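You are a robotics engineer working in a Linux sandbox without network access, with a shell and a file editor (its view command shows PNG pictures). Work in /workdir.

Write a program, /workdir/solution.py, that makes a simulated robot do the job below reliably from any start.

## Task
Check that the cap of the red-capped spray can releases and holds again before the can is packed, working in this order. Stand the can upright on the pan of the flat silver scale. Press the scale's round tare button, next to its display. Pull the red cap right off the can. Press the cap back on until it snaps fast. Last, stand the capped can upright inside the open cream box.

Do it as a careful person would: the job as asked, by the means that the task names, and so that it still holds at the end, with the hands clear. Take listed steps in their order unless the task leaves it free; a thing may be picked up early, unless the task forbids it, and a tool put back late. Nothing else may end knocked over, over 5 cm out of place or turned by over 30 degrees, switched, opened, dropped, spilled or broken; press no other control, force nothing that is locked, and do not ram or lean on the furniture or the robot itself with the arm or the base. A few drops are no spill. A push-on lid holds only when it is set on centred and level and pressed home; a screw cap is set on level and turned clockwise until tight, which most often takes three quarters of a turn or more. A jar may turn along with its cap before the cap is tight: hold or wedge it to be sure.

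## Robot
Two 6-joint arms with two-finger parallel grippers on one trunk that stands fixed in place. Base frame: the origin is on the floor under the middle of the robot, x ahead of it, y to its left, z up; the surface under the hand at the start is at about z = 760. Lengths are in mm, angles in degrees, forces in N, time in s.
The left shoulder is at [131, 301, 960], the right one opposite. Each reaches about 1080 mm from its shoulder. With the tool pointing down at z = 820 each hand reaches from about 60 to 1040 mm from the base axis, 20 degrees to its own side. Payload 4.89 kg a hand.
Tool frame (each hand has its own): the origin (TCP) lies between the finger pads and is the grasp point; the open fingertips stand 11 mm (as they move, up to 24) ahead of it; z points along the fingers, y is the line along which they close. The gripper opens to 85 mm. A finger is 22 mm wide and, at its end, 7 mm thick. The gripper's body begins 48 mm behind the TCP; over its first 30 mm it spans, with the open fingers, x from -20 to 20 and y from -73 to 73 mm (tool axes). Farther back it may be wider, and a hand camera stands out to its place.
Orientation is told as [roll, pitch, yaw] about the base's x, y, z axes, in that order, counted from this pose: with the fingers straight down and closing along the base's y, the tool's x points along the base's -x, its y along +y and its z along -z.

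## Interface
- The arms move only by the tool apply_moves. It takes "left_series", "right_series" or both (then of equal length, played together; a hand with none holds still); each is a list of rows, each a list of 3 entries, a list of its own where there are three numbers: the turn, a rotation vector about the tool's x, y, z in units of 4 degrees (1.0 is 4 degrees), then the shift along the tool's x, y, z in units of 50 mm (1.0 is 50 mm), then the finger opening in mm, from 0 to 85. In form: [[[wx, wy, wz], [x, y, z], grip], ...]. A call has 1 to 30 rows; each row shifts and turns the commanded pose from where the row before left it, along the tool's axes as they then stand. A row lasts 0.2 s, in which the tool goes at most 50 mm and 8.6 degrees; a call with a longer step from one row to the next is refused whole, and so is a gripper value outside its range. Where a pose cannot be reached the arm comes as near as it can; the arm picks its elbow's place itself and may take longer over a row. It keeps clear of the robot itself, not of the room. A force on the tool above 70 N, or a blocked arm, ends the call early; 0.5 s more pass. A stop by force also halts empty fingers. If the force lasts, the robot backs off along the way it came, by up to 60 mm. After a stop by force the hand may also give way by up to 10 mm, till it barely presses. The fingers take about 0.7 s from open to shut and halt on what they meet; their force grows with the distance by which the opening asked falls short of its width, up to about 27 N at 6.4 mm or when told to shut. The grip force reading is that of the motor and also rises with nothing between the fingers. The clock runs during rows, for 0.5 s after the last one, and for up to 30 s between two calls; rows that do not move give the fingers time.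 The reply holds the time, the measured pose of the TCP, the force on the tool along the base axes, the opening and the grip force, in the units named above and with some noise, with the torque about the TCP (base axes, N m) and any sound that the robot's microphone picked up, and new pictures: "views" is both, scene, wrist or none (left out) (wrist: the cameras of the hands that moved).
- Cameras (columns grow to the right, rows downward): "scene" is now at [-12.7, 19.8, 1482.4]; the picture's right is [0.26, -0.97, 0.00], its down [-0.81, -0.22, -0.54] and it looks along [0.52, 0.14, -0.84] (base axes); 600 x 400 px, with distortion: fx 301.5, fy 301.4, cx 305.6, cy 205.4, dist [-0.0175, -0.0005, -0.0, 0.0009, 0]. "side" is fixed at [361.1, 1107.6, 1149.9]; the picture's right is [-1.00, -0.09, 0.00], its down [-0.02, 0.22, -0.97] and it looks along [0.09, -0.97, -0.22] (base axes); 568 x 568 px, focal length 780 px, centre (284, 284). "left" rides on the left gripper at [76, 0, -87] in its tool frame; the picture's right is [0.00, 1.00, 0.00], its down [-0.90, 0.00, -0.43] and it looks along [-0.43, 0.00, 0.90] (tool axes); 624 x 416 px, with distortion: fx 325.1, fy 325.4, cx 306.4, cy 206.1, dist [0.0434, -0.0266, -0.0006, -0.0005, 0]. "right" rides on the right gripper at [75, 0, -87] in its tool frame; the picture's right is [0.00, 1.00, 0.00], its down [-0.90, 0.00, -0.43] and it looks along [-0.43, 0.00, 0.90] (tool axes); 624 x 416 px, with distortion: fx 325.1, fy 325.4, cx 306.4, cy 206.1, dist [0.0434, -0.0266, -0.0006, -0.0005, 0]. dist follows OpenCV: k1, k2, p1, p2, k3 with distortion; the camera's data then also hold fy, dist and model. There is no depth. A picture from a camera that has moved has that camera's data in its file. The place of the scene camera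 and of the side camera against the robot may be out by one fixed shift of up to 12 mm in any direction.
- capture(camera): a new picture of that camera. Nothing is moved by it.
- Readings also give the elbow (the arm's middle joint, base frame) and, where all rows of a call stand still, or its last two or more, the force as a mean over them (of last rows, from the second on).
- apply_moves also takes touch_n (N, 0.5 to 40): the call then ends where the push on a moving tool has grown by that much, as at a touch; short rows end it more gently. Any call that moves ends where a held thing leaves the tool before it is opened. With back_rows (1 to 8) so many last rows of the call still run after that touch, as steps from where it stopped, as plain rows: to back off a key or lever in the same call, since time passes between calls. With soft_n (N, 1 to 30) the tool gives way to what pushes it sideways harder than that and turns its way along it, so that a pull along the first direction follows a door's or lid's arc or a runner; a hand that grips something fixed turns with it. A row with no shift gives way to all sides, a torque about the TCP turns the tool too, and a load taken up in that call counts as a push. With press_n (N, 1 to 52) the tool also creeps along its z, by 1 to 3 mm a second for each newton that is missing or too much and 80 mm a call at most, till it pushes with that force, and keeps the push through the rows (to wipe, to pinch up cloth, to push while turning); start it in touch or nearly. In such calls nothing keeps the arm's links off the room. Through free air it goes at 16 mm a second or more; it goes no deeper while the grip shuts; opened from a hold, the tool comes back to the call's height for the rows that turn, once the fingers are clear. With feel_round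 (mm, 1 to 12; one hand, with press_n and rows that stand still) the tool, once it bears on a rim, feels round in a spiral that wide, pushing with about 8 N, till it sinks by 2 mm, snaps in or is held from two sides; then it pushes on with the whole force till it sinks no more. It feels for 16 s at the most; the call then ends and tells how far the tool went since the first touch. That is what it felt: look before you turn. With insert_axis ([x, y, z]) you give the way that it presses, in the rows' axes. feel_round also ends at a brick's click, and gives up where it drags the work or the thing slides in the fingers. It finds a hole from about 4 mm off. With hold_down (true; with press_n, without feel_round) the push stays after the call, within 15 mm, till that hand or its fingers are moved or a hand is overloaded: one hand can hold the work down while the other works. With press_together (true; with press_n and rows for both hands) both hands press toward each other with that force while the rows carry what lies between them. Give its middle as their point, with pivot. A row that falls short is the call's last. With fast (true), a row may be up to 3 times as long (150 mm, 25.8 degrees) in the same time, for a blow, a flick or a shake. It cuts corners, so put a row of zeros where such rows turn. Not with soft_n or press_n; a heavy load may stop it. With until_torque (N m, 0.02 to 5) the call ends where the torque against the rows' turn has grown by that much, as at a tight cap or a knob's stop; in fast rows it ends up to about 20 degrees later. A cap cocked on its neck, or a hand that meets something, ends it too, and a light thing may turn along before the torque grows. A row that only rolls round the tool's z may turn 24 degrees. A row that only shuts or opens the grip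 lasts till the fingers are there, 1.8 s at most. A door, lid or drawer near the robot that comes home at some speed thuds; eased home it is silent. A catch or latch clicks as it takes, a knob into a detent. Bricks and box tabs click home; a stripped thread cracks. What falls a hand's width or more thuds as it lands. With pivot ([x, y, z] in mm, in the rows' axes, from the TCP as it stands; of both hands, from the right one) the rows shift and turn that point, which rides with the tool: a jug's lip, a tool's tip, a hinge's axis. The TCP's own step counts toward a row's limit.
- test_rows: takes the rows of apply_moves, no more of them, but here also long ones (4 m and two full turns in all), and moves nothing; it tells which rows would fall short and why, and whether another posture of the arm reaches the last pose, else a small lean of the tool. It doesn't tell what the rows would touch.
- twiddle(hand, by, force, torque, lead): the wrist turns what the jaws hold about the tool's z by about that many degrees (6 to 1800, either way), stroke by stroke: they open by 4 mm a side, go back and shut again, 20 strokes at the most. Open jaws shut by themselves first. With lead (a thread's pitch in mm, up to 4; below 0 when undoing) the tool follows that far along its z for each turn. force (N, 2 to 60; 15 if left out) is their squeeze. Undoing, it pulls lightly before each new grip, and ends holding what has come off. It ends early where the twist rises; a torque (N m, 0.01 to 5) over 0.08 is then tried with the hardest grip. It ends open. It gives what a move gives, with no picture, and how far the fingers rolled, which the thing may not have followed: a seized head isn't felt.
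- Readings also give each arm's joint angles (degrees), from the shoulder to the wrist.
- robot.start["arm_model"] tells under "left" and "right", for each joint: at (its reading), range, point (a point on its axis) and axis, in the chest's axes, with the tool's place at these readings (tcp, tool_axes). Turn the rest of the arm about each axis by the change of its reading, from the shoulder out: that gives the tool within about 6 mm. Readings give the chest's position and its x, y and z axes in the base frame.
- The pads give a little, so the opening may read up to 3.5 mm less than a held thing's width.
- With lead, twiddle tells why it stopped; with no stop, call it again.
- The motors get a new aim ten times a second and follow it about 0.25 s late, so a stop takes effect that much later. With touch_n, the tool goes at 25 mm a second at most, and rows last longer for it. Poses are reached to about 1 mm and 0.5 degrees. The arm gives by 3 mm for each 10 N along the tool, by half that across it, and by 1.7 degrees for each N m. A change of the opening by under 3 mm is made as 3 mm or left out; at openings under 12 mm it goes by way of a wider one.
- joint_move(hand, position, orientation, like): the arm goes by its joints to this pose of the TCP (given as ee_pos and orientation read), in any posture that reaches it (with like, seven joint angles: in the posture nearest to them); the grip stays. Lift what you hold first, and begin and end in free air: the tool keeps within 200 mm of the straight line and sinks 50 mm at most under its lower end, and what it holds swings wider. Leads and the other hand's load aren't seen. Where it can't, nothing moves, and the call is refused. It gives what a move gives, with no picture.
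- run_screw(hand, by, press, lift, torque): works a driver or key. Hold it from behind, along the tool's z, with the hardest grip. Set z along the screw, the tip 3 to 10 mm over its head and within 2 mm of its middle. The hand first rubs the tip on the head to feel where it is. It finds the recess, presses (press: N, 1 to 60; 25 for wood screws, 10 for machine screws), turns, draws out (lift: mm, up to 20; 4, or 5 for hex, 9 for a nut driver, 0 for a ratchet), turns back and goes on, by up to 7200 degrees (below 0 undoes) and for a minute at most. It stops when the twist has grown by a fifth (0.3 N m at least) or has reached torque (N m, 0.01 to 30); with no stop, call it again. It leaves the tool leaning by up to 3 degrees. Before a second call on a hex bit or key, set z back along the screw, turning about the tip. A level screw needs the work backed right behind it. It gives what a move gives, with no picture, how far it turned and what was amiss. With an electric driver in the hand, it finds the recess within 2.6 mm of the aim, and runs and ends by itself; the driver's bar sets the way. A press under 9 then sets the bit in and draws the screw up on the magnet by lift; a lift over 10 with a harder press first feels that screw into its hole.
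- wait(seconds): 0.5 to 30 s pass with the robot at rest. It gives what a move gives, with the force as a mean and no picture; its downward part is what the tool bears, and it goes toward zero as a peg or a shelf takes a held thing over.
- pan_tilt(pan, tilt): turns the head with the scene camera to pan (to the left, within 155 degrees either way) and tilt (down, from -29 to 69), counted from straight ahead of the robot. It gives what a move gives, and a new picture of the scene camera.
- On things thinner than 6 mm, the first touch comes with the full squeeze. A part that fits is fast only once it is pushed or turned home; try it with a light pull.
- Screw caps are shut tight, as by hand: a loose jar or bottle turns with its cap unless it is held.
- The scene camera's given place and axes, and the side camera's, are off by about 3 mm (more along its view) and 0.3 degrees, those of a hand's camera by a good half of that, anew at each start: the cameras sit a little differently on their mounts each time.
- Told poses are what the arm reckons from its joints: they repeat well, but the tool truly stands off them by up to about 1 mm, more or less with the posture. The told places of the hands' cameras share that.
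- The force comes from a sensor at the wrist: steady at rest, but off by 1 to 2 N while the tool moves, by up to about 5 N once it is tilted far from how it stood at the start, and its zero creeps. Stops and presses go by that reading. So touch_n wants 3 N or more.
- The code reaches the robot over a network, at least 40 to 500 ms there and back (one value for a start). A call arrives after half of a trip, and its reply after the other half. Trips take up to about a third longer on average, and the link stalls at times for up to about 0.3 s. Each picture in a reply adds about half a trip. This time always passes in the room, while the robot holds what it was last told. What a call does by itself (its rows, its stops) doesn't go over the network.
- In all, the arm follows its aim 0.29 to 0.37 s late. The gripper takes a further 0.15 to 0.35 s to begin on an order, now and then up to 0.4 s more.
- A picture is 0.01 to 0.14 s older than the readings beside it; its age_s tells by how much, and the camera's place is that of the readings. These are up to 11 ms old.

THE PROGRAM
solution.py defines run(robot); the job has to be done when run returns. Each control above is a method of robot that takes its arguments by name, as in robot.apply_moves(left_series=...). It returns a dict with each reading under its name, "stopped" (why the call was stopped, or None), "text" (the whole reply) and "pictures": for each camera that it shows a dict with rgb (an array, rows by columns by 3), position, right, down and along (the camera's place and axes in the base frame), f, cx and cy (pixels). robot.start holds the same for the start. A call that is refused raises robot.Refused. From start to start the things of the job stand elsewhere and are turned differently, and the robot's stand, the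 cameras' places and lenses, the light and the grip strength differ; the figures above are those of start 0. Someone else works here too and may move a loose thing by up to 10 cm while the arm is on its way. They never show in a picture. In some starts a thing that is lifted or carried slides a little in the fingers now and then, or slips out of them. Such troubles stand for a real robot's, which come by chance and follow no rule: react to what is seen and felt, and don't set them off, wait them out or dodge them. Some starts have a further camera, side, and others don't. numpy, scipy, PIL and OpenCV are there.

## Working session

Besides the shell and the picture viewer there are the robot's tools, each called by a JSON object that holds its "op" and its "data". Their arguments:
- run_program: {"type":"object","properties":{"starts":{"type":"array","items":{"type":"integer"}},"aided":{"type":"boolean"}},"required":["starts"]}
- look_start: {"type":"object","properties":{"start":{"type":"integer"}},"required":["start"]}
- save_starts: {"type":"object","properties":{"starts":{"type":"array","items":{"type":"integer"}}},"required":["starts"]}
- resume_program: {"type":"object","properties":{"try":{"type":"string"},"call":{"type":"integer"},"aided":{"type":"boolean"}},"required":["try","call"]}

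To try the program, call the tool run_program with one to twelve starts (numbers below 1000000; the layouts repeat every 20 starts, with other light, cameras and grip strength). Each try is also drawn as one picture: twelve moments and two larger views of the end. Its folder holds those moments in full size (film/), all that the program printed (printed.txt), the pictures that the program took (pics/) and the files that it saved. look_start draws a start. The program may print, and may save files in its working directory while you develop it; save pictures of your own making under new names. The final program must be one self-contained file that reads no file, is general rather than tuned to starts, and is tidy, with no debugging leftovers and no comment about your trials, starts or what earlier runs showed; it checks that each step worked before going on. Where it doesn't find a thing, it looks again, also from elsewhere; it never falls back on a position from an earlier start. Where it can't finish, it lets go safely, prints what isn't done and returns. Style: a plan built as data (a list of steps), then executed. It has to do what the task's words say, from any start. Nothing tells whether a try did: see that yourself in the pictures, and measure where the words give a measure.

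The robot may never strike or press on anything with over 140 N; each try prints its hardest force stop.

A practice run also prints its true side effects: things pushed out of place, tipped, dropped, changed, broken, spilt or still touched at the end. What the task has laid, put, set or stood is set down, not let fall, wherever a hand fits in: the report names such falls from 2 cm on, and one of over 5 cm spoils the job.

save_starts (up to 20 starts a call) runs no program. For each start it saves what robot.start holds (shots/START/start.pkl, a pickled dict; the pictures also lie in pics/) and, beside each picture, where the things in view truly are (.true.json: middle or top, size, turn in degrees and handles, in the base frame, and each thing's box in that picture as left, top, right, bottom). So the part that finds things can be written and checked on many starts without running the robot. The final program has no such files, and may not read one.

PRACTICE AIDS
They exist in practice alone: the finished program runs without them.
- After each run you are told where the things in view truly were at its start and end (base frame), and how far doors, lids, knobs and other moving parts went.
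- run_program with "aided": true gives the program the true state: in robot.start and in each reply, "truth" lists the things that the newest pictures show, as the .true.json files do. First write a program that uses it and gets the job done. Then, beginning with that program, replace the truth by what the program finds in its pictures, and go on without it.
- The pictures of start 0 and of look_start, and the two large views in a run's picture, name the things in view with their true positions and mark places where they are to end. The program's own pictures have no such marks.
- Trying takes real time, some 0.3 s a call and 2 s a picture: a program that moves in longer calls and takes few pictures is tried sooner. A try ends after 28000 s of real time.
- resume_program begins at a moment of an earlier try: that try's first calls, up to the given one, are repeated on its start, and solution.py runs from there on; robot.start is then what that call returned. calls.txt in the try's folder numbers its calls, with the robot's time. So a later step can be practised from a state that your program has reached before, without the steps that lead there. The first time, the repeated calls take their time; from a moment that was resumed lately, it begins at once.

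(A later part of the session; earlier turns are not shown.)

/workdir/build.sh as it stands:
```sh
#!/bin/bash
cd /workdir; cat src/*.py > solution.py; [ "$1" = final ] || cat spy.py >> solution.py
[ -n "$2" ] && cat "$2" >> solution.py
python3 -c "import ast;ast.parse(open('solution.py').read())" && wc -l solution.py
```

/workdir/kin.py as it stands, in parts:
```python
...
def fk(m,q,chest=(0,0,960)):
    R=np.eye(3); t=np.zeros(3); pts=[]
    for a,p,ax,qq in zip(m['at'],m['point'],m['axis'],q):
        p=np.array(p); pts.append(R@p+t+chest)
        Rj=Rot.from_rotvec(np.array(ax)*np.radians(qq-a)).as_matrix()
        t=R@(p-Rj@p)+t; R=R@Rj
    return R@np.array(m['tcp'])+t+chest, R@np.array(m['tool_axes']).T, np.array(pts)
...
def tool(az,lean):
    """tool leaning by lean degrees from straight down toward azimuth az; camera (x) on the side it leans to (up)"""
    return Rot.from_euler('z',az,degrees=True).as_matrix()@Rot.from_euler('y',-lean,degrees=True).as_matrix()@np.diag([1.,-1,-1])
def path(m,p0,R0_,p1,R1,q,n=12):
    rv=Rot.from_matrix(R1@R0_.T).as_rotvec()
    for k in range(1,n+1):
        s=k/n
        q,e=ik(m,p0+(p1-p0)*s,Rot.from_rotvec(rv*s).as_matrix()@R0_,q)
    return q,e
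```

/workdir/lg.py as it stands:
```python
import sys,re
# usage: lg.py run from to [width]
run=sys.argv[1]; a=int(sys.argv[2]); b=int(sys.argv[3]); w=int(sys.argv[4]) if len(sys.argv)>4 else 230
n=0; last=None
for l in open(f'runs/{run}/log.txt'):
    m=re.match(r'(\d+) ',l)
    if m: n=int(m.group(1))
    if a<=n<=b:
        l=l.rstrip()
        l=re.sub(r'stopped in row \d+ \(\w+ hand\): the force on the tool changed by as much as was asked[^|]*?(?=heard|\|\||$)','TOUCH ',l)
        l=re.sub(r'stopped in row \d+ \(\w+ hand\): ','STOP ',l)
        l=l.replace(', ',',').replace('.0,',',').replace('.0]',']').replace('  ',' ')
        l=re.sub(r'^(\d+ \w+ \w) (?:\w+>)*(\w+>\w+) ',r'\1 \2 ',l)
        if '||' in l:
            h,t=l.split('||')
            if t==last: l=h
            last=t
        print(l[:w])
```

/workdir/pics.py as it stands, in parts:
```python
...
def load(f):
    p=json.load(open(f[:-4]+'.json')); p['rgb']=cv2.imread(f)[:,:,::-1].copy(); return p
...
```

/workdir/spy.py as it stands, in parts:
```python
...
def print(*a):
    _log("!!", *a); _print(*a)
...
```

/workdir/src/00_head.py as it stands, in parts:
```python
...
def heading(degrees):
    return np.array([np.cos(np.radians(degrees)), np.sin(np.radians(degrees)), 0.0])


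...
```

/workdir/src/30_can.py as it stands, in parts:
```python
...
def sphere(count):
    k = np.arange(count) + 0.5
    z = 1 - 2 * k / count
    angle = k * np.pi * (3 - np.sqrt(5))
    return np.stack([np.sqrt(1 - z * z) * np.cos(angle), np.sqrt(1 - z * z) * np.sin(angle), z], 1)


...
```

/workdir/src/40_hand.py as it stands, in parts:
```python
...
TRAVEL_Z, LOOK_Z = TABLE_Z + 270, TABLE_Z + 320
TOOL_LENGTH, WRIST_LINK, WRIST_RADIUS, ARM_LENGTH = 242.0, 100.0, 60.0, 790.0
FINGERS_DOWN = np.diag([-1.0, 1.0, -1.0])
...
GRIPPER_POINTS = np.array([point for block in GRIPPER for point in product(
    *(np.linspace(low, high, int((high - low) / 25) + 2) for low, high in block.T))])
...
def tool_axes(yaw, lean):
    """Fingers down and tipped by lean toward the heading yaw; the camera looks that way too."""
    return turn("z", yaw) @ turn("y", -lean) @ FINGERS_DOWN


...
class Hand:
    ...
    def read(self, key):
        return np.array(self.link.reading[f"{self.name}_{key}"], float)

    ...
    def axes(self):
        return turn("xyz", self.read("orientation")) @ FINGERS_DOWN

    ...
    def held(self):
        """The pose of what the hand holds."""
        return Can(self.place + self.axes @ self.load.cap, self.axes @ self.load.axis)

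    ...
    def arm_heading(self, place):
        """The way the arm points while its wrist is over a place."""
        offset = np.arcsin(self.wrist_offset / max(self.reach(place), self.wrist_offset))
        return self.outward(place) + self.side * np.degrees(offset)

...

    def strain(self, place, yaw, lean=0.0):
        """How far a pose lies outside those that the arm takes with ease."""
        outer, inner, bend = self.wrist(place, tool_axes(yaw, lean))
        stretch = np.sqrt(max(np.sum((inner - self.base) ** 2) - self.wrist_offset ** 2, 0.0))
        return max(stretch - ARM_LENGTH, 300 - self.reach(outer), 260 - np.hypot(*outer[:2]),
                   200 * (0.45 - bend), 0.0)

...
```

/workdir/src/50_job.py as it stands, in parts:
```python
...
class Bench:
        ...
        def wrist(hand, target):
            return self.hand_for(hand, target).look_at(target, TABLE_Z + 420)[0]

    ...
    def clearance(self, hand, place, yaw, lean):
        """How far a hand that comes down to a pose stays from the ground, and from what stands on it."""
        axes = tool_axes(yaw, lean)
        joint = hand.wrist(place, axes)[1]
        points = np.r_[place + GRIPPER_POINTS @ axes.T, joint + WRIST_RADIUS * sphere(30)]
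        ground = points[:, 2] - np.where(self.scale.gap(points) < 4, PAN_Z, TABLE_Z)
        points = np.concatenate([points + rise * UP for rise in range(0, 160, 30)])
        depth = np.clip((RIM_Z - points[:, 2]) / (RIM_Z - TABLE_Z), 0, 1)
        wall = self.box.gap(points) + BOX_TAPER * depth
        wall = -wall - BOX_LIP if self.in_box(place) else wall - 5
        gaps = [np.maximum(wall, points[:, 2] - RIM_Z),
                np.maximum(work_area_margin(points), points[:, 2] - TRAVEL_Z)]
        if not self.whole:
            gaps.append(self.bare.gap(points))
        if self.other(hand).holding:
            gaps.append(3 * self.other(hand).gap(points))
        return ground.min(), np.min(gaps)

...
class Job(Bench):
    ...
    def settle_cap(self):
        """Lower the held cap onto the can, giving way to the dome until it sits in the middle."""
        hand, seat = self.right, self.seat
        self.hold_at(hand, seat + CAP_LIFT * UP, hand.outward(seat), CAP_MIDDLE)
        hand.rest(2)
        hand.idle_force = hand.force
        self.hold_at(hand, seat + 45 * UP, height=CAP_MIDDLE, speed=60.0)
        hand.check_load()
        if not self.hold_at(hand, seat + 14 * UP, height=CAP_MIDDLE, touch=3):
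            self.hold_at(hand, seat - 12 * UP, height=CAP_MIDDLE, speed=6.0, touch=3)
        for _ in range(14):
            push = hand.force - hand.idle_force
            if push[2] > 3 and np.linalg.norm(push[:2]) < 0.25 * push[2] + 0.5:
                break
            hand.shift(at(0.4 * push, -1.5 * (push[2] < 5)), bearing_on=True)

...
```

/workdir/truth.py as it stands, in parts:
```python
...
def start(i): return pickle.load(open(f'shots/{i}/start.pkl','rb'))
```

```bash
cd /workdir && grep -h "blocked" runs/01[2-8]*/log.txt | cut -c1-260; for r in 018_start8 018_start9 018_start11; do python3 lg.py $r 0 500 200 | grep -E 'settle_cap|push_home' | tail -14; echo; done
```

```text
159 appl l press_cap>pull_cap>take_cap>make_ready>stand_up>let_go t382 [644.1, 36.6, 790.3] [-0.9, -29.2, 12.3] F [0.5, -0.8, -0.2] g 65.3 42.8 stopped in row 23 (left hand): the arm was blocked (forearm on something outside); the commanded pose is now the mea
167 appl r press_cap>pull_cap>take_cap>grasp t304 [562.4, 119.3, 788.1] [-0.3, -15.5, 2.1] F [-0.4, -0.2, -0.4] g 85.1 0.1 stopped in row 2 (right hand): the arm was blocked (forearm on something outside); the commanded pose is now the measured one || can [567
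88 appl r settle_cap>hold_at t176 [511.4,222.8,1011.3] [0.1,0,54.2] F [0.9,-0.3,-0.3] g 66.0 23.9 || can [517,219,859] 0 lid [511,223,1015] 0 box [596,-349] 99.0
125 appl r settle_cap>hold_at t262 [517.5,218.4,1007.9] [0.1,0.6,54.4] F [0.2,-0.5,0] g 64.7 23.2 || can [518,219,859] 0 lid [517,218,1007] 4 box [596,-349] 99.0
126 appl r press_cap>settle_cap t264 [517.5,218.4,1008] [0.1,0.6,54.4] F [0.4,-0.4,-0.1] g 64.7 23.6 
127 appl r settle_cap>hold_at t266 [516.5,219.3,973.2] [-0.1,-0.1,54.4] F [0.3,-0.1,0.7] g 64.7 23.4 || can [518,219,859] 0 lid [516,219,972] 3 box [596,-349] 99.0
129 appl r settle_cap>hold_at t269 [516.6,218.5,942.5] [0.2,0.7,54.4] F [0.4,-0.2,-0.1] g 64.7 23.2 || can [518,219,859] 0 lid [516,218,942] 4 box [596,-349] 99.0
130 appl r settle_cap>hold_at t272 [517.7,219.5,934.7] [0.1,0.3,54.4] F [2.5,1.3,-0.1] g 64.7 24.5 TOUCH || can [517,219,859] 0 lid [517,219,934] 4 box [596,-349] 99.0
131 appl r press_cap>settle_cap t273 [517.9,219.8,934.5] [-0.1,0.6,54.4] F [2.2,1.2,1.9] g 64.7 23.7 || can [517,219,859] 0 lid [517,220,934] 4 box [596,-349] 99.0
132 appl r press_cap>settle_cap t275 [518,220,933.8] [0,0.5,54.4] F [0.8,-0.2,4.2] g 64.7 23.5 || can [517,219,859] 0 lid [518,220,933] 4 box [596,-349] 99.0
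133 appl r press_cap>push_home t277 [518.3,220.4,933.2] [-0.2,0.4,54.4] F [0,-1.1,7.9] g 64.7 23.8 || can [517,219,859] 0 lid [518,220,932] 4 box [596,-349] 99.0
134 appl r press_cap>push_home t278 [518.3,220.2,931.9] [-0.1,0.3,54.5] F [-0.7,-0.4,12] g 64.7 23.5 || can [517,219,859] 0 lid [518,220,931] 2 box [596,-349] 99.0
135 appl r press_cap>push_home t280 [518.3,220.1,930.7] [-0.1,0.5,54.4] F [-0.9,-2.7,16] g 64.7 23.2 heard: snap || can [517,219,859] 0 lid [517,219,931] 0 box [596,-349] 99.0
136 appl r press_cap>push_home t282 [518,219.6,930.8] [-0.1,0.4,54.4] F [2.9,1.4,0.1] g 64.7 23.6 

89 appl r settle_cap>hold_at t184 [526.7,234.6,1011.4] [0.4,-1.5,54.7] F [-0.6,0,0] g 65.7 28.3 || can [519,218,859] 0 lid [526,234,1014] 2 box [545,-404] -90.0
190 appl r settle_cap>hold_at t446 [518.4,218.3,1015.7] [0.5,-0.2,54.2] F [-0.6,0,-0.2] g 58.9 27.8 || can [519,218,859] 0 lid [517,216,1011] 1 box [545,-404] -90.0
191 appl r press_cap>settle_cap t448 [518.5,218.2,1015.9] [0.5,-0.2,54.2] F [-0.2,-0.4,0.2] g 58.9 27.7 
192 appl r settle_cap>hold_at t450 [518.7,219.3,980.6] [-0.1,0.1,54.2] F [0,0.4,-0.1] g 58.9 27.8 || can [519,218,859] 0 lid [517,217,976] 0 box [545,-404] -90.0
194 appl r settle_cap>hold_at t453 [519.7,218.1,949.1] [0.1,-0.3,54.5] F [-0.4,0.4,0.1] g 65.7 28.5 || can [519,218,859] 0 lid [518,216,946] 0 box [545,-404] -90.0
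195 appl r settle_cap>hold_at t457 [519.3,219.8,935.4] [-0.6,0,54.5] F [1.1,0.3,0.7] g 65.7 28.6 TOUCH || can [519,218,859] 0 lid [518,218,932] 1 box [545,-404] -90.0
196 appl r press_cap>settle_cap t459 [519.6,219.8,935.1] [0.1,0,54.5] F [1.8,0.3,4.5] g 65.7 28.9 || can [519,218,859] 0 lid [518,218,932] 0 box [545,-404] -90.0
197 appl r press_cap>settle_cap t461 [519.7,220,935] [0.1,0.1,54.5] F [0.5,0.3,6.5] g 65.7 28.3 
198 appl r press_cap>push_home t462 [519.7,220.3,934.5] [0.1,0,54.5] F [0.6,0.6,10.6] g 65.7 28.5 
199 appl r press_cap>push_home t464 [519.8,220.4,934.4] [0.2,-0.2,54.5] F [-0.4,0.3,16.7] g 65.7 28.9 
200 appl r press_cap>push_home t466 [520.1,220.2,933.6] [0.1,-0.1,54.5] F [-0.2,-0.3,18.2] g 65.7 29.1 heard: snap || can [518,218,859] 0 lid [518,218,931] 0 box [545,-404] -90.0
201 appl r press_cap>push_home t468 [519.7,219.8,933.7] [0.1,-0.1,54.5] F [2.8,1,2.2] g 65.7 28.6 

125 appl r press_cap>settle_cap t255 [518.1,319.5,1009.2] [0,-14.7,57.6] F [-0.5,-1.3,-0.5] g 64.8 39.4 
126 appl r settle_cap>hold_at t257 [518.7,320.7,973.5] [-0.1,-15.4,58.3] F [-0.9,-1.1,0.9] g 64.8 39.6 || can [518,319,859] 0 lid [518,319,973] 8 box [502,-351] 147.0
128 appl r settle_cap>hold_at t260 [519.1,319.6,942.4] [0.3,-15.1,58.2] F [0.4,-0.6,0.2] g 64.8 40.1 || can [518,319,859] 0 lid [518,318,942] 8 box [502,-351] 147.0
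129 appl r settle_cap>hold_at t262 [518.8,319.9,938.8] [-0.2,-15,58.4] F [0.5,0.1,1] g 64.8 39.8 TOUCH || can [518,319,859] 0 lid [518,318,938] 8 box [502,-351] 147.0
130 appl r press_cap>settle_cap t264 [518.8,320.1,938.5] [-0.2,-15.2,58.4] F [0.6,0,2.5] g 64.8 39.5 || can [518,319,859] 0 lid [518,319,938] 8 box [502,-351] 147.0
131 appl r press_cap>settle_cap t265 [519.2,320.5,937.5] [-0.2,-15.3,58.4] F [0.8,0.5,3.5] g 64.8 40.1 || can [518,319,859] 0 lid [518,319,937] 8 box [502,-351] 147.0
132 appl r press_cap>settle_cap t267 [519.9,321.4,936] [-0.3,-15.3,58.4] F [1.3,0.8,3.5] g 64.8 39.3 || can [518,319,859] 0 lid [519,320,935] 8 box [502,-351] 147.0
133 appl r press_cap>settle_cap t268 [520.4,321.8,935.2] [-0.2,-15.2,58.3] F [-1.2,-1.1,4.8] g 64.8 39.1 || can [518,318,859] 0 lid [520,320,935] 8 box [502,-351] 147.0
134 appl r press_cap>push_home t270 [520.4,321.8,935.1] [-0.2,-15.4,58.3] F [-1.1,-1.3,7.6] g 64.8 40.6 
135 appl r press_cap>push_home t271 [520.5,322,935] [-0.2,-15.8,58.4] F [-1.8,-2.1,12.6] g 64.8 39.3 || can [518,319,859] 0 lid [520,320,934] 8 box [502,-351] 147.0
136 appl r press_cap>push_home t273 [520.7,322,934.7] [-0.2,-16.1,58.4] F [-2.6,-1.6,17.5] g 64.8 39.7 || can [518,319,859] 0 lid [520,320,934] 7 box [502,-351] 147.0
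137 appl r press_cap>push_home t275 [520.6,321.9,933] [-0.3,-16.1,58.3] F [-2.2,-2.4,18.9] g 64.8 39.3 || can [518,319,859] 0 lid [519,320,933] 4 box [502,-351] 147.0
138 appl r press_cap>push_home t276 [519.9,321.8,930.8] [-0.1,-15.9,58.3] F [-4.9,-4.1,21.5] g 64.8 39.1 heard: snap || can [518,319,859] 0 lid [518,319,931] 1 box [502,-351] 147.0
139 appl r press_cap>push_home t278 [519.7,321.1,931] [-0.1,-15.3,58.2] F [-0.7,-0.1,-1.8] g 64.8 39.0 || can [518,318,859] 0 lid [518,318,931] 0 box [502,-351] 147.0
```

```bash
cd /workdir && python3 - <<'E'
import pickle,numpy as np
from kin import *
s=pickle.load(open('shots/0/start.pkl','rb'))
np.set_printoptions(precision=1,suppress=True)
for h in('left','right'):
    m=s['arm_model'][h]
    print(h,m['at'],np.round(m['point']).tolist(),np.round(m['axis'],2).tolist(),m['tcp'])
def T(yaw,lean): return Rot.from_euler('z',yaw,degrees=True).as_matrix()@Rot.from_euler('y',-lean,degrees=True).as_matrix()@np.diag([-1.,1,-1])
for h,p,y,l in (('left',(644,37,790),12,29),('right',(562,119,788),2,15)):
    m=s['arm_model'][h]; q0=np.array(m['at'],float)
    p0,R0_,_=fk(m,q0)
    q,e=path(m,p0,R0_,np.array(p,float),T(y,l),q0,20)
    print(h,q,e); print(fk(m,q)[2])
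E
```

```text
left [-30.73, 2.64, 0.0, 91.63, 94.21, 90.01, -30.75] [[60.0, 420.0, 0.0], [130.0, 301.0, 0.0], [130.0, 301.0, 0.0], [80.0, 424.0, 424.0], [416.0, 624.0, 395.0], [481.0, 515.0, 395.0], [567.0, 566.0, 295.0]] [[0.0, 0.0, -1.0], [-0.51, 0.86, 0.0], [0.0, 0.0, 0.0], [-0.51, 0.86, 0.0], [0.51, -0.86, 0.0], [0.86, 0.51, -0.0], [0.0, 0.0, 1.0]] [567.1, 565.5, 153.2]
right [0.4, 14.51, 0.0, 84.5, 98.93, 89.99, 0.37] [[60.0, -420.0, 0.0], [59.0, -282.0, 0.0], [59.0, -282.0, 0.0], [166.0, -412.0, 411.0], [554.0, -410.0, 350.0], [553.0, -282.0, 350.0], [653.0, -282.0, 250.0]] [[0.0, 0.0, 1.0], [-0.01, 1.0, 0.0], [0.0, 0.0, 0.0], [-0.01, 1.0, 0.0], [0.01, -1.0, 0.0], [-1.0, -0.01, 0.0], [-0.0, 0.0, -1.0]] [652.4, -281.8, 107.9]
left [ 28.5  41.5   0.  102.  166.4 108.4  36.8] 6.228040194360769e-13
[[  60.   420.   960. ]
 [  -5.9  298.8  960. ]
 [  -5.9  298.8  960. ]
 [ 304.2  279.4 1278.2]
 [ 508.8  168.2  962.8]
 [ 448.2   56.7  962.8]
 [ 576.6   22.7  914.2]]
right [ 39.6  43.8   0.   88.8 144.6  99.1  36.6] 3.382307316610596e-10
[[  60.  -420.   960. ]
 [ -27.9 -313.6  960. ]
 [ -27.9 -313.6  960. ]
 [ 282.5 -227.2 1266.5]
 [ 504.8  -43.4 1001. ]
 [ 423.9   54.5 1001. ]
 [ 525.3  117.7  925.2]]
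```

```bash
cd /workdir && python3 - <<'E'
import re
p='src/40_hand.py'; s=open(p).read()
s=s.replace('TOOL_LENGTH, WRIST_LINK, WRIST_RADIUS, ARM_LENGTH = 242.0, 100.0, 60.0, 790.0',
 'TOOL_LENGTH, WRIST_LINK, FOREARM_OFFSET, WRIST_RADIUS, ARM_LENGTH = 242.0, 100.0, 127.0, 68.0, 790.0')
s=s.replace('''    def strain(self, place, yaw, lean=0.0):''','''    def hull(self, place, axes):
        """Points on the gripper, on the wrist and on the forearm's end at a pose of the tool."""
        outer, inner, _ = self.wrist(place, axes)
        forearm = inner + FOREARM_OFFSET * heading(self.arm_heading(outer) + 90 * self.side)
        joints = np.linspace(inner, forearm, 3)[:, None] + WRIST_RADIUS * sphere(30)
        return np.concatenate([place + GRIPPER_POINTS @ axes.T, *joints])

    def strain(self, place, yaw, lean=0.0):''')
open(p,'w').write(s)
p='src/50_job.py'; s=open(p).read()
s=s.replace('''        axes = tool_axes(yaw, lean)
        joint = hand.wrist(place, axes)[1]
        points = np.r_[place + GRIPPER_POINTS @ axes.T, joint + WRIST_RADIUS * sphere(30)]
''','''        points = hand.hull(place, tool_axes(yaw, lean))
''')
s=s.replace('''            if push[2] > 3 and np.linalg.norm(push[:2]) < 0.25 * push[2] + 0.5:
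                break''','''            level = np.linalg.norm(push[:2]) < 0.25 * push[2] + 0.5
            if push[2] > 3 and level and hand.held.cap[2] < seat[2] + 8:
                break''')
open(p,'w').write(s)
E
./build.sh final; cat t_grip.py | head -60; cat t_grip2.py | head -60
```

```text
1421 solution.py
import pickle,time,json,numpy as np
import solution as S
from solution import *
class R: pass
def job(k):
    r=R(); r.start=pickle.load(open(f'shots/{k}/start.pkl','rb')); j=Job(r)
    T={}
    import glob
    for f in glob.glob(f'shots/{k}/pics/*.true.json'):
        d=json.load(open(f)); d=d['things'] if isinstance(d,dict) else d
        for x in d: T[x['name']]=x
    b=T['A-marked box']; s=T.get('kitchen scale',{'centre':[500,270]}); c=T['penetrating oil can']
    j.box=Flat(*(b.get('centre') or b['top'])[:2],b['yaw'],BOX,1); j.scale=Flat(*s['centre'][:2],0.0,SCALE,1)
    j.can=Can(at(c['centre'],913),UP); return j
def best(j,*hs):
    g=[x for h in hs for x in j.grips(h)]
    if not g: return None
    b=min(g,key=lambda x:x.effort); return f"{b.hand.name[0]} e{b.effort:.0f} yaw{b.yaw:.0f}({wrap(b.yaw-b.hand.outward(b.place)):.0f}) lean{b.lean} z{b.place[2]:.0f}"
if __name__=='__main__':
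  for k in range(20):
    j=job(k); t=time.time(); a=best(j,j.left)
    j.can=Can(j.scale.point(PAN_AT)+CAP_MIDDLE*UP,UP); b=best(j,j.right)
    j.can=Can(at(j.box.middle,916),UP); c=best(j,j.right)
    j.can=Can(at(j.box.middle,796)+65*heading(j.box.yaw),heading(j.box.yaw)); d=best(j,j.left,j.right)
    t1=time.time()-t; t=time.time()
    sp=[(np.round(p[:2]).tolist(),round(y)) for p,y in (j.free_spot(h,-85) for h in (j.left,j.right))]
    print(k,a,'|',b,'|',c,'|',d,'|',sp,f'{t1:.1f} {time.time()-t:.1f}')
from t_grip import *
for k in (3,4):
    j=job(k)
    j.can=Can(j.scale.point(PAN_AT)+CAP_MIDDLE*UP,UP)
    L=j.link.reading; L['left_ee_pos']=j.can.along(BODY_GRIP).tolist(); L['left_orientation']=[0,85,75]; L['left_finger_gap']=65.7; j.left.opening=SHUT
    h=j.right; place=j.can.along(CAP_GRIP)
    for yaw in (-15,30,58,90,127):
        for lean in (0,10,20,30):
            ax=tool_axes(yaw,lean); pts=place+GRIPPER_POINTS@ax.T
            print(k,yaw,lean,np.round(j.clearance(h,place,yaw,lean)),'other',round(j.left.gap(pts).min()),'own',round(j.can.gap(pts).min()),'strain',round(h.strain(place,yaw,lean)),round(h.strain(at(place,TRAVEL_Z),yaw,lean)))
    print(best(j,h))
```

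```bash
cd /workdir && python3 t_grip.py 2>&1 | cut -c1-220
```

```text
0 l e8 yaw-29(0) lean-5 z910 | r e7 yaw56(0) lean0 z928 | r e9 yaw66(45) lean0 z913 | r e36 yaw352(-29) lean5 z796 | [([280.0, 200.0], -90), ([480.0, 40.0], 93)] 1.2 1.0
1 l e8 yaw-50(15) lean0 z910 | r e9 yaw58(0) lean10 z928 | r e9 yaw72(45) lean0 z913 | l e40 yaw186(-124) lean5 z796 | [([400.0, 120.0], 4), ([360.0, 40.0], 57)] 1.2 1.1
2 l e7 yaw-53(0) lean0 z910 | r e7 yaw56(0) lean0 z928 | r e7 yaw4(0) lean0 z913 | r e39 yaw278(-85) lean5 z796 | [([400.0, 80.0], -45), ([520.0, -120.0], 78)] 1.2 1.0
3 l e7 yaw-45(0) lean0 z910 | r e9 yaw58(0) lean10 z928 | r e8 yaw53(30) lean0 z913 | r e41 yaw159(136) lean5 z796 | [([280.0, 200.0], -45), ([520.0, 0.0], 87)] 1.2 1.0
4 l e7 yaw-53(0) lean0 z910 | r e9 yaw56(0) lean15 z928 | r e7 yaw30(0) lean0 z913 | r e38 yaw95(64) lean5 z796 | [([320.0, 240.0], 10), ([320.0, 80.0], 63)] 0.9 0.8
5 l e7 yaw-34(0) lean0 z910 | r e8 yaw54(0) lean5 z928 | r e8 yaw-4(-30) lean0 z913 | l e37 yaw249(-57) lean5 z796 | [([320.0, 240.0], -35), ([320.0, -40.0], 101)] 1.0 0.8
6 l e7 yaw-64(0) lean0 z910 | r e7 yaw52(0) lean0 z928 | r e8 yaw34(30) lean0 z913 | r e42 yaw151(146) lean5 z796 | [([360.0, 80.0], -94), ([320.0, -200.0], 85)] 1.0 0.6
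7 l e7 yaw-52(0) lean0 z910 | r e7 yaw56(0) lean0 z928 | r e7 yaw15(0) lean0 z913 | l e37 yaw263(-40) lean10 z796 | [([280.0, 200.0], -90), ([520.0, 0.0], 87)] 0.9 0.7
8 l e7 yaw-57(0) lean0 z910 | r e7 yaw54(0) lean0 z928 | r e7 yaw8(0) lean0 z913 | r e39 yaw279(-88) lean5 z796 | [([280.0, 160.0], -95), ([520.0, -80.0], 81)] 1.2 0.9
9 l e7 yaw-42(0) lean0 z910 | r e7 yaw54(0) lean0 z928 | r e7 yaw2(0) lean0 z913 | r e39 yaw90(87) lean5 z796 | [([360.0, 40.0], -97), ([520.0, -120.0], 78)] 1.2 0.9
10 l e7 yaw-73(0) lean0 z910 | r e7 yaw54(0) lean0 z928 | r e8 yaw45(30) lean0 z913 | r e36 yaw342(-32) lean5 z796 | [([360.0, 40.0], -7), ([320.0, -160.0], 90)] 1.0 0.6
11 l e7 yaw-50(0) lean0 z910 | r e9 yaw58(0) lean10 z928 | r e8 yaw39(30) lean0 z913 | r e36 yaw327(-41) lean5 z796 | [([400.0, 120.0], -41), ([520.0, -80.0], 81)] 1.3 1.2
12 l e7 yaw-59(0) lean0 z910 | r e7 yaw54(0) lean0 z928 | r e8 yaw30(30) lean0 z913 | r e41 yaw139(139) lean5 z796 | [([360.0, 40.0], -7), ([520.0, -160.0], 74)] 1.3 0.6
13 l e7 yaw-62(0) lean0 z910 | r e7 yaw54(0) lean0 z928 | r e8 yaw16(15) lean0 z913 | r e41 yaw131(129) lean5 z796 | [([360.0, 40.0], -97), ([520.0, -120.0], 78)] 0.8 0.6
14 l e7 yaw-50(0) lean0 z910 | r e7 yaw56(0) lean0 z928 | r e7 yaw17(0) lean0 z913 | l e34 yaw308(4) lean5 z796 | [([360.0, 80.0], -4), ([440.0, 0.0], 93)] 0.8 0.8
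15 l e7 yaw-41(0) lean0 z910 | r e7 yaw56(0) lean0 z928 | r e8 yaw-8(-15) lean0 z913 | r e37 yaw56(48) lean5 z796 | [([360.0, 80.0], -94), ([480.0, -80.0], 84)] 0.9 0.7
16 l e7 yaw-44(0) lean0 z910 | r e9 yaw58(0) lean10 z928 | r e9 yaw82(45) lean0 z913 | l e40 yaw190(-124) lean5 z796 | [([280.0, 200.0], 0), ([320.0, 120.0], 109)] 0.7 0.7
17 l e7 yaw-47(0) lean0 z910 | r e7 yaw56(0) lean0 z928 | r e7 yaw-2(0) lean0 z913 | r e39 yaw85(86) lean5 z796 | [([520.0, 80.0], -81), ([520.0, -160.0], 74)] 0.7 0.7
18 l e7 yaw-60(0) lean0 z910 | r e8 yaw54(0) lean5 z928 | r e7 yaw5(0) lean0 z913 | r e40 yaw110(105) lean5 z796 | [([400.0, 80.0], -45), ([480.0, -120.0], 81)] 0.9 0.8
19 l e8 yaw-38(30) lean0 z910 | r e7 yaw54(0) lean0 z928 | r e7 yaw27(0) lean0 z913 | l e34 yaw313(6) lean5 z796 | [([280.0, 160.0], -5), ([320.0, 0.0], 58)] 0.7 0.6
```

```bash
cd /workdir && ./build.sh dev
```

```text
1479 solution.py
```

{"op": "run_program", "data": {"starts": [1,5,12], "aided": true}}

```text
start 1: the program ran to its end; ended at 258 s after 134 calls; force stops 0; side effects: none; picture: runs/019_start1/film.png
truly, at the start (base frame, mm): penetrating oil can middle [305.0, -101.0, 841.0], turned 124.0 degrees; kitchen scale pan top [518.0, 320.0, 778.0], turned -90.0 degrees; kitchen scale tare button middle [414.0, 265.0, 779.0], slid to -0.0 (shut 0.0, open 2.0); A-marked box top [552.0, -168.0, 763.0], turned 6.0 degrees; A-marked box front latch middle [412.0, -184.0, 911.0], turned to 165.0 degrees (shut 0.0, open 165.0); grey latch tongue middle [403.0, -185.0, 904.0], turned to 0.0 degrees (shut 0.0, open 20.0); A-marked box rear latch middle [692.0, -152.0, 911.0], turned to 165.0 degrees (shut 0.0, open 165.0); grey latch tongue middle [701.0, -151.0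, 904.0], turned to 0.0 degrees (shut 0.0, open 20.0); A-marked box middle [552.0, -168.0, 848.0], turned 6.0 degrees; lid middle [305.0, -101.0, 913.0], turned 124.0 degrees; kitchen scale middle [500.0, 320.0, 769.0], turned -90.0 degrees; loading pin middle [840.0, 320.0, 855.0], turned -70.0 degrees
truly, at the end (base frame, mm): penetrating oil can middle [545.0, -169.0, 844.0], turned -132.0 degrees; kitchen scale pan top [518.0, 320.0, 778.0], turned -90.0 degrees; kitchen scale tare button middle [414.0, 265.0, 779.0], slid to -0.0 (shut 0.0, open 2.0); A-marked box front latch middle [412.0, -184.0, 911.0], turned to 165.0 degrees (shut 0.0, open 165.0); grey latch tongue middle [403.0, -185.0, 904.0], turned to 0.0 degrees (shut 0.0, open 20.0); kitchen scale middle [500.0, 320.0, 769.0], turned -90.0 degrees
truly, parts that move: kitchen scale tare button slides from 0 (shut) to 2 (open) mm: -0 at the start, -0 to 1.1 on the way, -0 at the end; A-marked box front latch turns from 0 (shut) to 165 (open) degrees: 165 at the start, 165 to 165 on the way, 165 at the end; grey latch tongue turns from 0 (shut) to 20 (open) degrees: 0 at the start, 0 to 0 on the way, 0 at the end; A-marked box rear latch turns from 0 (shut) to 165 (open) degrees: 165 at the start, 165 to 165 on the way, 165 at the end; grey latch tongue turns from 0 (shut) to 20 (open) degrees: 0 at the start, 0 to 0 on the way, 0 at the end; grey latch tongue turns from 0 (shut) to 20 (open) degrees: 0 at the start, 0 to 0 on the way, 0 at the end; grey strap end turns from 0 (shut) to 33 (open) degrees: -0 at the start, -0 to -0 on the way, -0 at the end; collar grip turns from 0 (shut) to 40 (open) degrees: -0 at the start, -0 to -0 on the way, -0 at the end
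Done: the capped can stands in the box.

start 5: the program ran to its end; ended at 273 s after 146 calls; force stops 0; side effects: none; picture: runs/019_start5/film.png
truly, at the start (base frame, mm): penetrating oil can middle [538.0, 94.0, 841.0], turned -7.0 degrees; kitchen scale pan top [568.0, 270.0, 778.0], turned -90.0 degrees; kitchen scale tare button middle [464.0, 215.0, 779.0], slid to -0.0 (shut 0.0, open 2.0); A-marked box top [520.0, -194.0, 763.0], turned 69.0 degrees; A-marked box rear latch middle [571.0, -63.0, 911.0], turned to 165.0 degrees (shut 0.0, open 165.0); grey latch tongue middle [575.0, -54.0, 904.0], turned to 0.0 degrees (shut 0.0, open 20.0); A-marked box front latch middle [469.0, -325.0, 911.0], turned to 165.0 degrees (shut 0.0, open 165.0); A-marked box middle [520.0, -194.0, 848.0], turned 69.0 degrees; grey latch tongue middle [465.0, -334.0, 904.0], turned to 0.0 degrees (shut 0.0, open 20.0); lid middle [538.0, 94.0, 913.0], turned -7.0 degrees; kitchen scale middle [550.0, 270.0, 769.0], turned -90.0 degrees; loading pin middle [890.0, 270.0, 855.0], turned -70.0 degrees
truly, at the end (base frame, mm): penetrating oil can middle [397.0, 92.0, 841.0], turned -16.0 degrees; kitchen scale pan top [568.0, 270.0, 778.0], turned -90.0 degrees; kitchen scale tare button middle [464.0, 215.0, 779.0], slid to -0.0 (shut 0.0, open 2.0); lid middle [391.0, 98.0, 914.0], turned -34.0 degrees; kitchen scale middle [550.0, 270.0, 769.0], turned -90.0 degrees; grey latch tongue middle [575.0, -54.0, 904.0], turned to 0.0 degrees (shut 0.0, open 20.0); A-marked box rear latch middle [571.0, -63.0, 911.0], turned to 165.0 degrees (shut 0.0, open 165.0); A-marked box middle [520.0, -194.0, 848.0], turned 69.0 degrees
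truly, parts that move: kitchen scale tare button slides from 0 (shut) to 2 (open) mm: -0 at the start, -0 to 1 on the way, -0 at the end; A-marked box rear latch turns from 0 (shut) to 165 (open) degrees: 165 at the start, 165 to 165 on the way, 165 at the end; grey latch tongue turns from 0 (shut) to 20 (open) degrees: 0 at the start, 0 to 0 on the way, 0 at the end; A-marked box front latch turns from 0 (shut) to 165 (open) degrees: 165 at the start, 165 to 165 on the way, 165 at the end; grey latch tongue turns from 0 (shut) to 20 (open) degrees: 0 at the start, 0 to 0 on the way, 0 at the end; grey latch tongue turns from 0 (shut) to 20 (open) degrees: 0 at the start, 0 to 0 on the way, 0 at the end; grey strap end turns from 0 (shut) to 33 (open) degrees: -0 at the start, -0 to -0 on the way, -0 at the end; A-marked box lid handle slides from 0 (shut) to 22 (open) mm: -0 at the start, -0 to -0 on the way, -0 at the end
stand the can in the box: the right hand lost what it held
stand the can in the box: the right hand fell short of its aim
stand the can in the box: the right hand fell short of its aim
stand the can in the box: the right hand fell short of its aim
stand the can in the box: the right hand fell short of its aim
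stand the can in the box: the right hand fell short of its aim
stand the can in the box: the right hand fell short of its aim
stand the can in the box: the right hand fell short of its aim
stand the can in the box: the right hand fell short of its aim
stand the can in the box: the right hand fell short of its aim
stand the can in the box: the right hand fell short of its aim
stand the can in the box: the right hand fell short of its aim
Not done: stand the can in the box

start 12: the program ran to its end; ended at 221 s after 123 calls; force stops 0; side effects: none; picture: runs/019_start12/film.png
truly, at the start (base frame, mm): penetrating oil can middle [417.0, -163.0, 841.0], turned 4.0 degrees; kitchen scale pan top [518.0, 220.0, 778.0], turned -90.0 degrees; kitchen scale tare button middle [414.0, 165.0, 779.0], slid to -0.0 (shut 0.0, open 2.0); A-marked box top [469.0, -421.0, 763.0], turned -41.0 degrees; lid middle [417.0, -163.0, 913.0], turned 4.0 degrees; A-marked box front latch middle [363.0, -328.0, 911.0], turned to 165.0 degrees (shut 0.0, open 165.0); grey latch tongue middle [356.0, -322.0, 904.0], turned to 0.0 degrees (shut 0.0, open 20.0); A-marked box middle [469.0, -421.0, 848.0], turned -41.0 degrees; kitchen scale middle [500.0, 220.0, 769.0], turned -90.0 degrees
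truly, at the end (base frame, mm): penetrating oil can middle [469.0, -422.0, 844.0], turned 57.0 degrees; kitchen scale pan top [518.0, 220.0, 778.0], turned -90.0 degrees; kitchen scale tare button middle [414.0, 165.0, 779.0], slid to -0.0 (shut 0.0, open 2.0); lid middle [469.0, -422.0, 916.0], turned 58.0 degrees; grey latch tongue middle [582.0, -520.0, 904.0], turned to 0.0 degrees (shut 0.0, open 20.0); A-marked box front latch middle [363.0, -328.0, 911.0], turned to 165.0 degrees (shut 0.0, open 165.0); A-marked box middle [469.0, -421.0, 848.0], turned -41.0 degrees; grey latch tongue middle [356.0, -322.0, 904.0], turned to 0.0 degrees (shut 0.0, open 20.0)
truly, parts that move: kitchen scale tare button slides from 0 (shut) to 2 (open) mm: -0 at the start, -0 to 1.1 on the way, -0 at the end; A-marked box front latch turns from 0 (shut) to 165 (open) degrees: 165 at the start, 165 to 165 on the way, 165 at the end; grey latch tongue turns from 0 (shut) to 20 (open) degrees: 0 at the start, 0 to 0 on the way, 0 at the end; grey strap end turns from 0 (shut) to 33 (open) degrees: -0 at the start, -0 to -0 on the way, -0 at the end; grey latch tongue turns from 0 (shut) to 20 (open) degrees: 0 at the start, 0 to 0 on the way, 0 at the end; grey latch tongue turns from 0 (shut) to 20 (open) degrees: 0 at the start, 0 to 0 on the way, 0 at the end; collar grip turns from 0 (shut) to 40 (open) degrees: -0 at the start, -0 to -0 on the way, -0 at the end; collar grip turns from 0 (shut) to 40 (open) degrees: -0 at the start, -0 to -0 on the way, -0 at the end
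Done: the capped can stands in the box.
```

```bash
cd /workdir && python3 ev.py 019 | cut -c1-400; python3 lg.py 019_start5 92 128 300; grep -E '^1(1[0-9]) ' runs/019_start5/calls.txt | cut -c1-400
```

```text
019_start1 calls 134 OK boxes  
019_start12 calls 123 OK boxes  
019_start5 calls 146 FAIL boxes  [102] stand the can in the box: the right hand lost what it held; [131] r slid -26 in pack>fetch>make_ready>stand_up; [131] r gap 65.6->67.2; [132] r gap 67.2->65.2; [135] stand the can in the box: the right hand fell short of its aim; [136] stand the can in the box: the right hand fell short of its aim; [137] stand the can in the box: the right hand fell short of 
92 test r choose_grip>can_travel t-1 None None F None g None None || can [570,268,859] 0 lid [570,268,931] 0 box [520,-194] 69.0
93 appl r grasp>travel t178 [568.8,271.3,1029.8] [0,-5.1,53.9] F [0.6,-0.2,-0.4] g 85.2 0.0 
94 appl r grasp>travel t179 [569.8,271.4,1003.6] [0,-5.1,53.4] F [0.1,-0.1,0.2] g 85.2 0.1 
95 appl r confirm_can>picture t180 [569.9,271.3,1003.4] [0.1,-5,53.4] F [0.1,-0.2,-0.2] g 85.2 0.2 
   = refine_can xy Can[569.7,270.8,931] ax[0,0,1] [[0.82,0.3]]
96 appl r fetch>grasp t184 [570,271.3,928.5] [0.1,-5,53.4] F [0.4,0,0.2] g 85.2 0.0 
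97 appl r confirm_can>picture t185 [569.9,271.2,928.6] [0.1,-5,53.4] F [0.7,0.1,0.1] g 85.2 0.1 
   = refine_can xy Can[572.7,271.5,931] ax[0,0,1] [[0.68,0.3]]
98 appl r take>set_fingers t188 [570.3,270.9,928.7] [0.1,-5,53.4] F [1.3,-0.1,2.6] g 66.0 32.5 || can [569,268,859] 1 lid [568,269,931] 1 box [520,-194] 69.0
99 appl r take>picture t189 [570.3,270.9,928.7] [0.1,-5,53.4] F [1.5,0.1,2.7] g 66.0 32.4 
   = refine_can xy Can[570.2,270.8,933.1] ax[0,-0,1] [[0.81,0]]
100 appl r fetch>lift t191 [569.4,271.8,977.4] [0.1,-5,53.9] F [0.5,-0.3,-3.3] g 66.0 32.0 || can [568,269,908] 1 lid [567,269,980] 1 box [520,-194] 69.0
101 appl r check_load>picture t192 [569.4,271.8,977.4] [0.1,-5,53.9] F [0.1,-0.2,-3.5] g 66.0 32.7 
   = refine_can xy Can[569.3,271.7,977.8] ax[0,-0,1] [[0.82,0]]
102 appl r lift_into_box>hold_at t196 [550.2,96.3,981.8] [-0.4,-5.1,53.5] F [0.3,0,-0.2] g 1.6 2.2 STOP the held thing left the tool; the commanded pose is now the measured one || can [633,72,793] 90 lid [685,22,793] 90 box [520,-194] 69.0
!! stand the can in the box: the right hand lost what it held
103 appl r regroup>withdraw t197 [550.1,96.5,1029.6] [-0.1,-5.3,53.5] F [0.2,-0.1,-0.6] g 0.0 21.4 
104 wait r regroup t200 [550.1,96.5,1030] [-0.1,-5.3,53.5] F [0.3,-0.4,-0.3] g 0.0 20.9 
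105 test r look_at>can_travel t-1 None None F None g None None 
106 appl r look_at>travel t202 [439,-230.3,1197.7] [0,0.2,26.7] F [0.3,-0.1,-0.5] g 85.2 0.0 
107 appl r look_at>picture t204 [439.2,-230.2,1197.6] [-0.1,0.4,26.7] F [0.3,0.1,-0.2] g 85.2 0.1 
   = find_box Flat(520.3,-189.8,68.8 s0.99)
108 test r look_at>can_travel t-1 None None F None g None None 
109 appl r look_at>travel t207 [468.6,96.2,1080.9] [-0.3,0,46.2] F [0.6,-0.5,0] g 85.2 0.0 
110 appl r look_at>picture t208 [468.9,96,1081.3] [-0.1,-0.1,46.2] F [0.4,-0.4,0.1] g 85.2 0.1 
111 appl r look_at>travel t209 [555.4,13.2,1079.6] [0.1,-0.2,46.7] F [0.3,-0.1,-0.6] g 85.2 0.0 
112 appl r look_at>picture t211 [555.3,13.2,1079.7] [0,-0.2,46.7] F [-0.2,-0.1,-0.4] g 85.2 0.1 
   = find_can Can[685.6,24.5,791.9] ax[0.72,-0.69,-0.01] [[0.82,0.87],[0.86,0.89]]
   = refine_can xy Can[685.7,24.4,793] ax[0.72,-0.69,0] [[0.83,0.87],[0.88,0.87]]
113 test r look_at>can_travel t-1 None None F None g None None 
114 appl r look_at>travel t214 [517,52.6,1079.9] [0,0.1,40.6] F [0.5,-0.2,-0.8] g 85.2 0.0 
115 appl r look_at>picture t215 [517.1,52.5,1080] [0.1,0.1,40.6] F [0.6,-0.3,-0.3] g 85.2 0.1 
116 appl r look_at>travel t216 [596,-38.7,1080.3] [0.3,0.1,40.7] F [0.3,-0.1,-0.3] g 85.2 0.0 
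117 appl r look_at>picture t218 [596.1,-38.8,1080.3] [0.1,0.1,40.6] F [0.1,0.3,0] g 85.2 0.0 
   = find_can Can[685.4,24.3,792.7] ax[0.71,-0.7,0.01] [[0.85,0.85],[0.84,0.88]]
   = refine_can xy Can[684.8,24.1,793] ax[0.71,-0.71,0] [[0.86,0.84],[0.84,0.87]]
118 test r choose_grip>can_travel t-1 None None F None g None None 
119 test r choose_grip>can_travel t-1 None None F None g None None 
120 appl r grasp>travel t223 [634.4,74.4,1029.8] [0.1,-5,135.3] F [0.7,-0.6,-0.8] g 85.2 0.0 
121 appl r grasp>travel t225 [635.4,73.4,867.5] [0.1,-5,135.2] F [-0.2,-0.3,-0.1] g 85.2 0.0 
122 appl r confirm_can>picture t226 [635.3,73.4,867.8] [0,-5,135.2] F [0.2,-0.1,0] g 85.2 0.1 
   = refine_can xy Can[683,20.3,793] ax[0.71,-0.71,0] [[0.76,0.92]]
123 appl r stand_up>grasp t230 [634.2,74.1,793.4] [0,-5,135.2] F [0.4,-0.2,-0.5] g 85.2 0.0 
124 appl r confirm_can>picture t232 [634.3,74.1,793.5] [0,-5,135.2] F [0.5,-0.4,-0.4] g 85.2 0.1 
   = refine_can xy Can[677.8,27.4,793] ax[0.71,-0.71,0] [[0.93,0.28]]
125 appl r take>set_fingers t234 [634.7,74,793.1] [-0.2,-4.8,135.3] F [1.6,-0.5,0] g 65.6 32.7 || can [635,73,793] 90 lid [687,23,793] 90 box [520,-194] 69.0
126 appl r take>picture t235 [634.4,74.2,793.1] [-0.2,-4.7,135.3] F [0.1,-0.4,0.3] g 65.6 32.5 || can [635,74,793] 90 lid [686,23,793] 90 box [520,-194] 69.0
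   = refine_can xy Can[684.7,24.4,793.3] ax[0.71,-0.7,0] [[0.65,0]]
127 appl r stand_up>lift t238 [635.4,74.3,860.6] [0.2,-5,135.3] F [0.1,-0.1,-3.9] g 65.6 32.3 || can [636,74,861] 90 lid [687,23,860] 90 box [520,-194] 69.0
128 appl r check_load>picture t239 [635.4,74.3,860.4] [0.2,-5,135.2] F [0,-0.1,-3.8] g 65.6 32.2 
   = refine_can xy Can[685.6,24.5,860.6] ax[0.71,-0.7,-0] [[0.65,0]]
110 207.8 s apply_moves
111 209.3 s apply_moves
112 210.6 s apply_moves
113 212.2 s test_rows
114 213.5 s apply_moves
115 214.7 s apply_moves
116 216.2 s apply_moves
117 217.5 s apply_moves
118 219.3 s test_rows
119 219.5 s test_rows
```

```bash
cd /workdir && python3 lg.py 019_start1 0 200 250 | grep -v '^   =' | tail -42
```

```text
94 appl l park>travel t184 [429.6,550.7,1149.2] [0.1,0,-0.1] F [-0.2,0.4,0.3] g 85.2 0.0 
95 test r look_at>can_travel t-1 None None F None g None None 
96 appl r look_at>travel t188 [476.8,-218.8,1196.5] [0.4,-0.1,25.8] F [-0.3,0.7,0.2] g 84.8 0.0 
97 appl r look_at>picture t189 [477.1,-218.7,1196.9] [0.2,0,25.8] F [-0.4,0.3,0.1] g 84.8 0.1 
98 test r look_at>can_travel t-1 None None F None g None None 
99 appl r look_at>travel t193 [431.7,297.1,1077.9] [-0.2,0.2,58.1] F [-0.8,0.1,0.2] g 84.8 0.0 
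100 appl r look_at>picture t194 [431.8,296.8,1078.2] [-0.1,0.1,58.1] F [-0.6,-0.6,0.1] g 84.8 0.0 
101 appl r look_at>travel t195 [534,233.8,1079.9] [0.1,0.1,58.5] F [-0.6,-0.1,0] g 84.8 0.1 
102 appl r look_at>picture t197 [533.8,234,1080] [-0.1,0.1,58.5] F [-0.8,0.2,-0.3] g 84.8 0.0 
103 test r choose_grip>can_travel t-1 None None F None g None None 
104 test r choose_grip>can_travel t-1 None None F None g None None 
105 appl r grasp>travel t200 [517.4,321.1,1030.4] [0,-10.1,58.5] F [-0.5,-0.4,-0.2] g 84.8 0.1 
106 appl r grasp>travel t201 [518.1,320.5,1002.8] [0.1,-10.1,58.1] F [-0.4,0.7,0.8] g 84.8 0.0 
107 appl r confirm_can>picture t203 [517.9,320.5,1002.7] [0.1,-10.1,58.1] F [-0.4,0,0.7] g 84.8 0.0 
108 appl r fetch>grasp t207 [517.9,319.9,927.7] [0.1,-10.1,58.1] F [-0.7,-0.4,0.7] g 84.8 0.1 
109 appl r confirm_can>picture t208 [517.9,319.9,927.9] [0.1,-10.1,58.1] F [-0.5,0,0.8] g 84.8 0.1 
110 appl r take>set_fingers t210 [517.9,319.9,928.1] [0.1,-10.1,58.2] F [-0.9,-0.2,0.7] g 65.2 25.7 || can [520,323,859] 0 lid [520,323,931] 0 box [552,-168] 6.0
111 appl r take>picture t211 [517.9,319.9,928.1] [0.1,-10.1,58.2] F [-0.7,-0.6,0.7] g 64.8 25.4 
112 appl r fetch>lift t214 [518.1,320.8,978] [-0.2,-9.6,58.2] F [-0.8,-0.1,-2.9] g 64.8 25.5 || can [520,323,909] 1 lid [520,324,981] 1 box [552,-168] 6.0
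113 appl r check_load>picture t215 [518,320.9,978] [-0.2,-9.6,58.2] F [-0.7,0,-3.1] g 64.8 25.2 
114 appl r lift_into_box>hold_at t220 [534.3,35.9,977.4] [-0.1,-9.9,58.2] F [-0.4,0.3,-2.7] g 64.8 25.7 || can [536,39,908] 0 lid [536,39,980] 0 box [552,-168] 6.0
115 appl r check_load>picture t221 [534.4,36.3,977.3] [0.2,-10.3,58.2] F [-0.6,0.3,-2.7] g 64.8 25.6 || can [536,40,908] 0 lid [536,39,980] 0 box [552,-168] 6.0
116 appl r lift_into_box>hold_at t224 [533.6,36.8,1137.5] [-0.1,-9.9,58.2] F [-1.1,0.5,-3.2] g 64.8 25.2 || can [536,39,1068] 0 lid [536,40,1140] 0 box [552,-168] 6.0
117 appl r lift_into_box>hold_at t228 [547,-171.2,1136.8] [-0.1,-10.3,96.6] F [-0.3,0.7,-2.6] g 64.8 25.6 || can [547,-168,1068] 0 lid [547,-168,1140] 0 box [552,-168] 6.0
118 appl r check_load>picture t229 [547.1,-171.1,1136.7] [-0.1,-10.3,96.6] F [-0.9,0.7,-2.9] g 64.8 25.5 || can [547,-167,1067] 0 lid [547,-168,1140] 0 box [552,-168] 6.0
119 appl r lift_into_box>hold_at t232 [545.7,-171.8,1072.1] [0,-9.8,96.6] F [0.2,-0.2,-2.1] g 64.8 25.1 || can [545,-168,1003] 0 lid [545,-168,1075] 0 box [552,-168] 6.0
120 appl r pack>hold_at t235 [546.3,-171.2,962.4] [-0.1,-10.3,96.6] F [-0.9,0.1,-2.7] g 64.8 25.1 || can [546,-167,893] 0 lid [546,-168,965] 0 box [552,-168] 6.0
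121 appl r set_down>hold_at t237 [545.7,-170.9,926] [-0.1,-10.3,96.1] F [-0.7,-0.4,-2.7] g 64.8 25.8 || can [545,-167,856] 0 lid [545,-168,929] 0 box [552,-168] 6.0
122 appl r set_down>hold_at t240 [545.7,-171.8,913.7] [0,-9.9,96.4] F [-0.5,-0.3,-2] g 64.8 24.7 TOUCH || can [545,-169,844] 0 lid [545,-168,916] 0 box [552,-168] 6.0
123 appl r check_load>picture t241 [545.8,-171.8,913.8] [0,-9.9,96.4] F [-0.4,-0.2,-2.6] g 64.8 25.7 || can [545,-169,844] 0 lid [545,-168,917] 0 box [552,-168] 6.0
124 appl r set_down>set_fingers t243 [545.8,-171.8,913.8] [0,-9.9,96.4] F [-0.5,0.1,0.4] g 84.8 0.1 || can [545,-169,844] 0 lid [545,-169,916] 0 box [552,-168] 6.0
125 appl r set_down>withdraw t244 [545.1,-171.8,1029.7] [0,-9.9,96.4] F [-0.3,-0.1,-0.4] g 84.8 0.0 
126 test r look_at>can_travel t-1 None None F None g None None 
127 appl r look_at>travel t247 [449.7,-153.4,1080] [-0.1,0,26.9] F [-0.4,-0.3,0.2] g 84.8 0.1 
128 appl r look_at>picture t249 [450,-153.4,1079.9] [0,0,27] F [-0.2,-0.6,-0.1] g 84.8 0.0 
129 appl r look_at>travel t250 [504.5,-260.4,1080.2] [0.1,0,27] F [-0.2,0.1,-0.1] g 84.8 0.1 
130 appl r look_at>picture t251 [504.3,-260.2,1080.3] [0,0,27] F [-0.4,0.5,-0.1] g 84.8 0.0 
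131 test r look_at>can_travel t-1 None None F None g None None 
132 appl r look_at>travel t254 [465.2,-213.1,1197.3] [-0.1,0,27.4] F [-1.1,-0.2,0] g 84.8 0.1 
133 appl r look_at>picture t256 [465.2,-213.2,1197.3] [0,0.1,27.5] F [-0.6,-0.3,-0.2] g 84.8 0.0 
134 appl r park>travel t258 [428.4,-549.7,1149.5] [0.4,0,-0.3] F [-0.8,-0.1,0.3] g 84.8 0.0 
!! Done: the capped can stands in the box.
```

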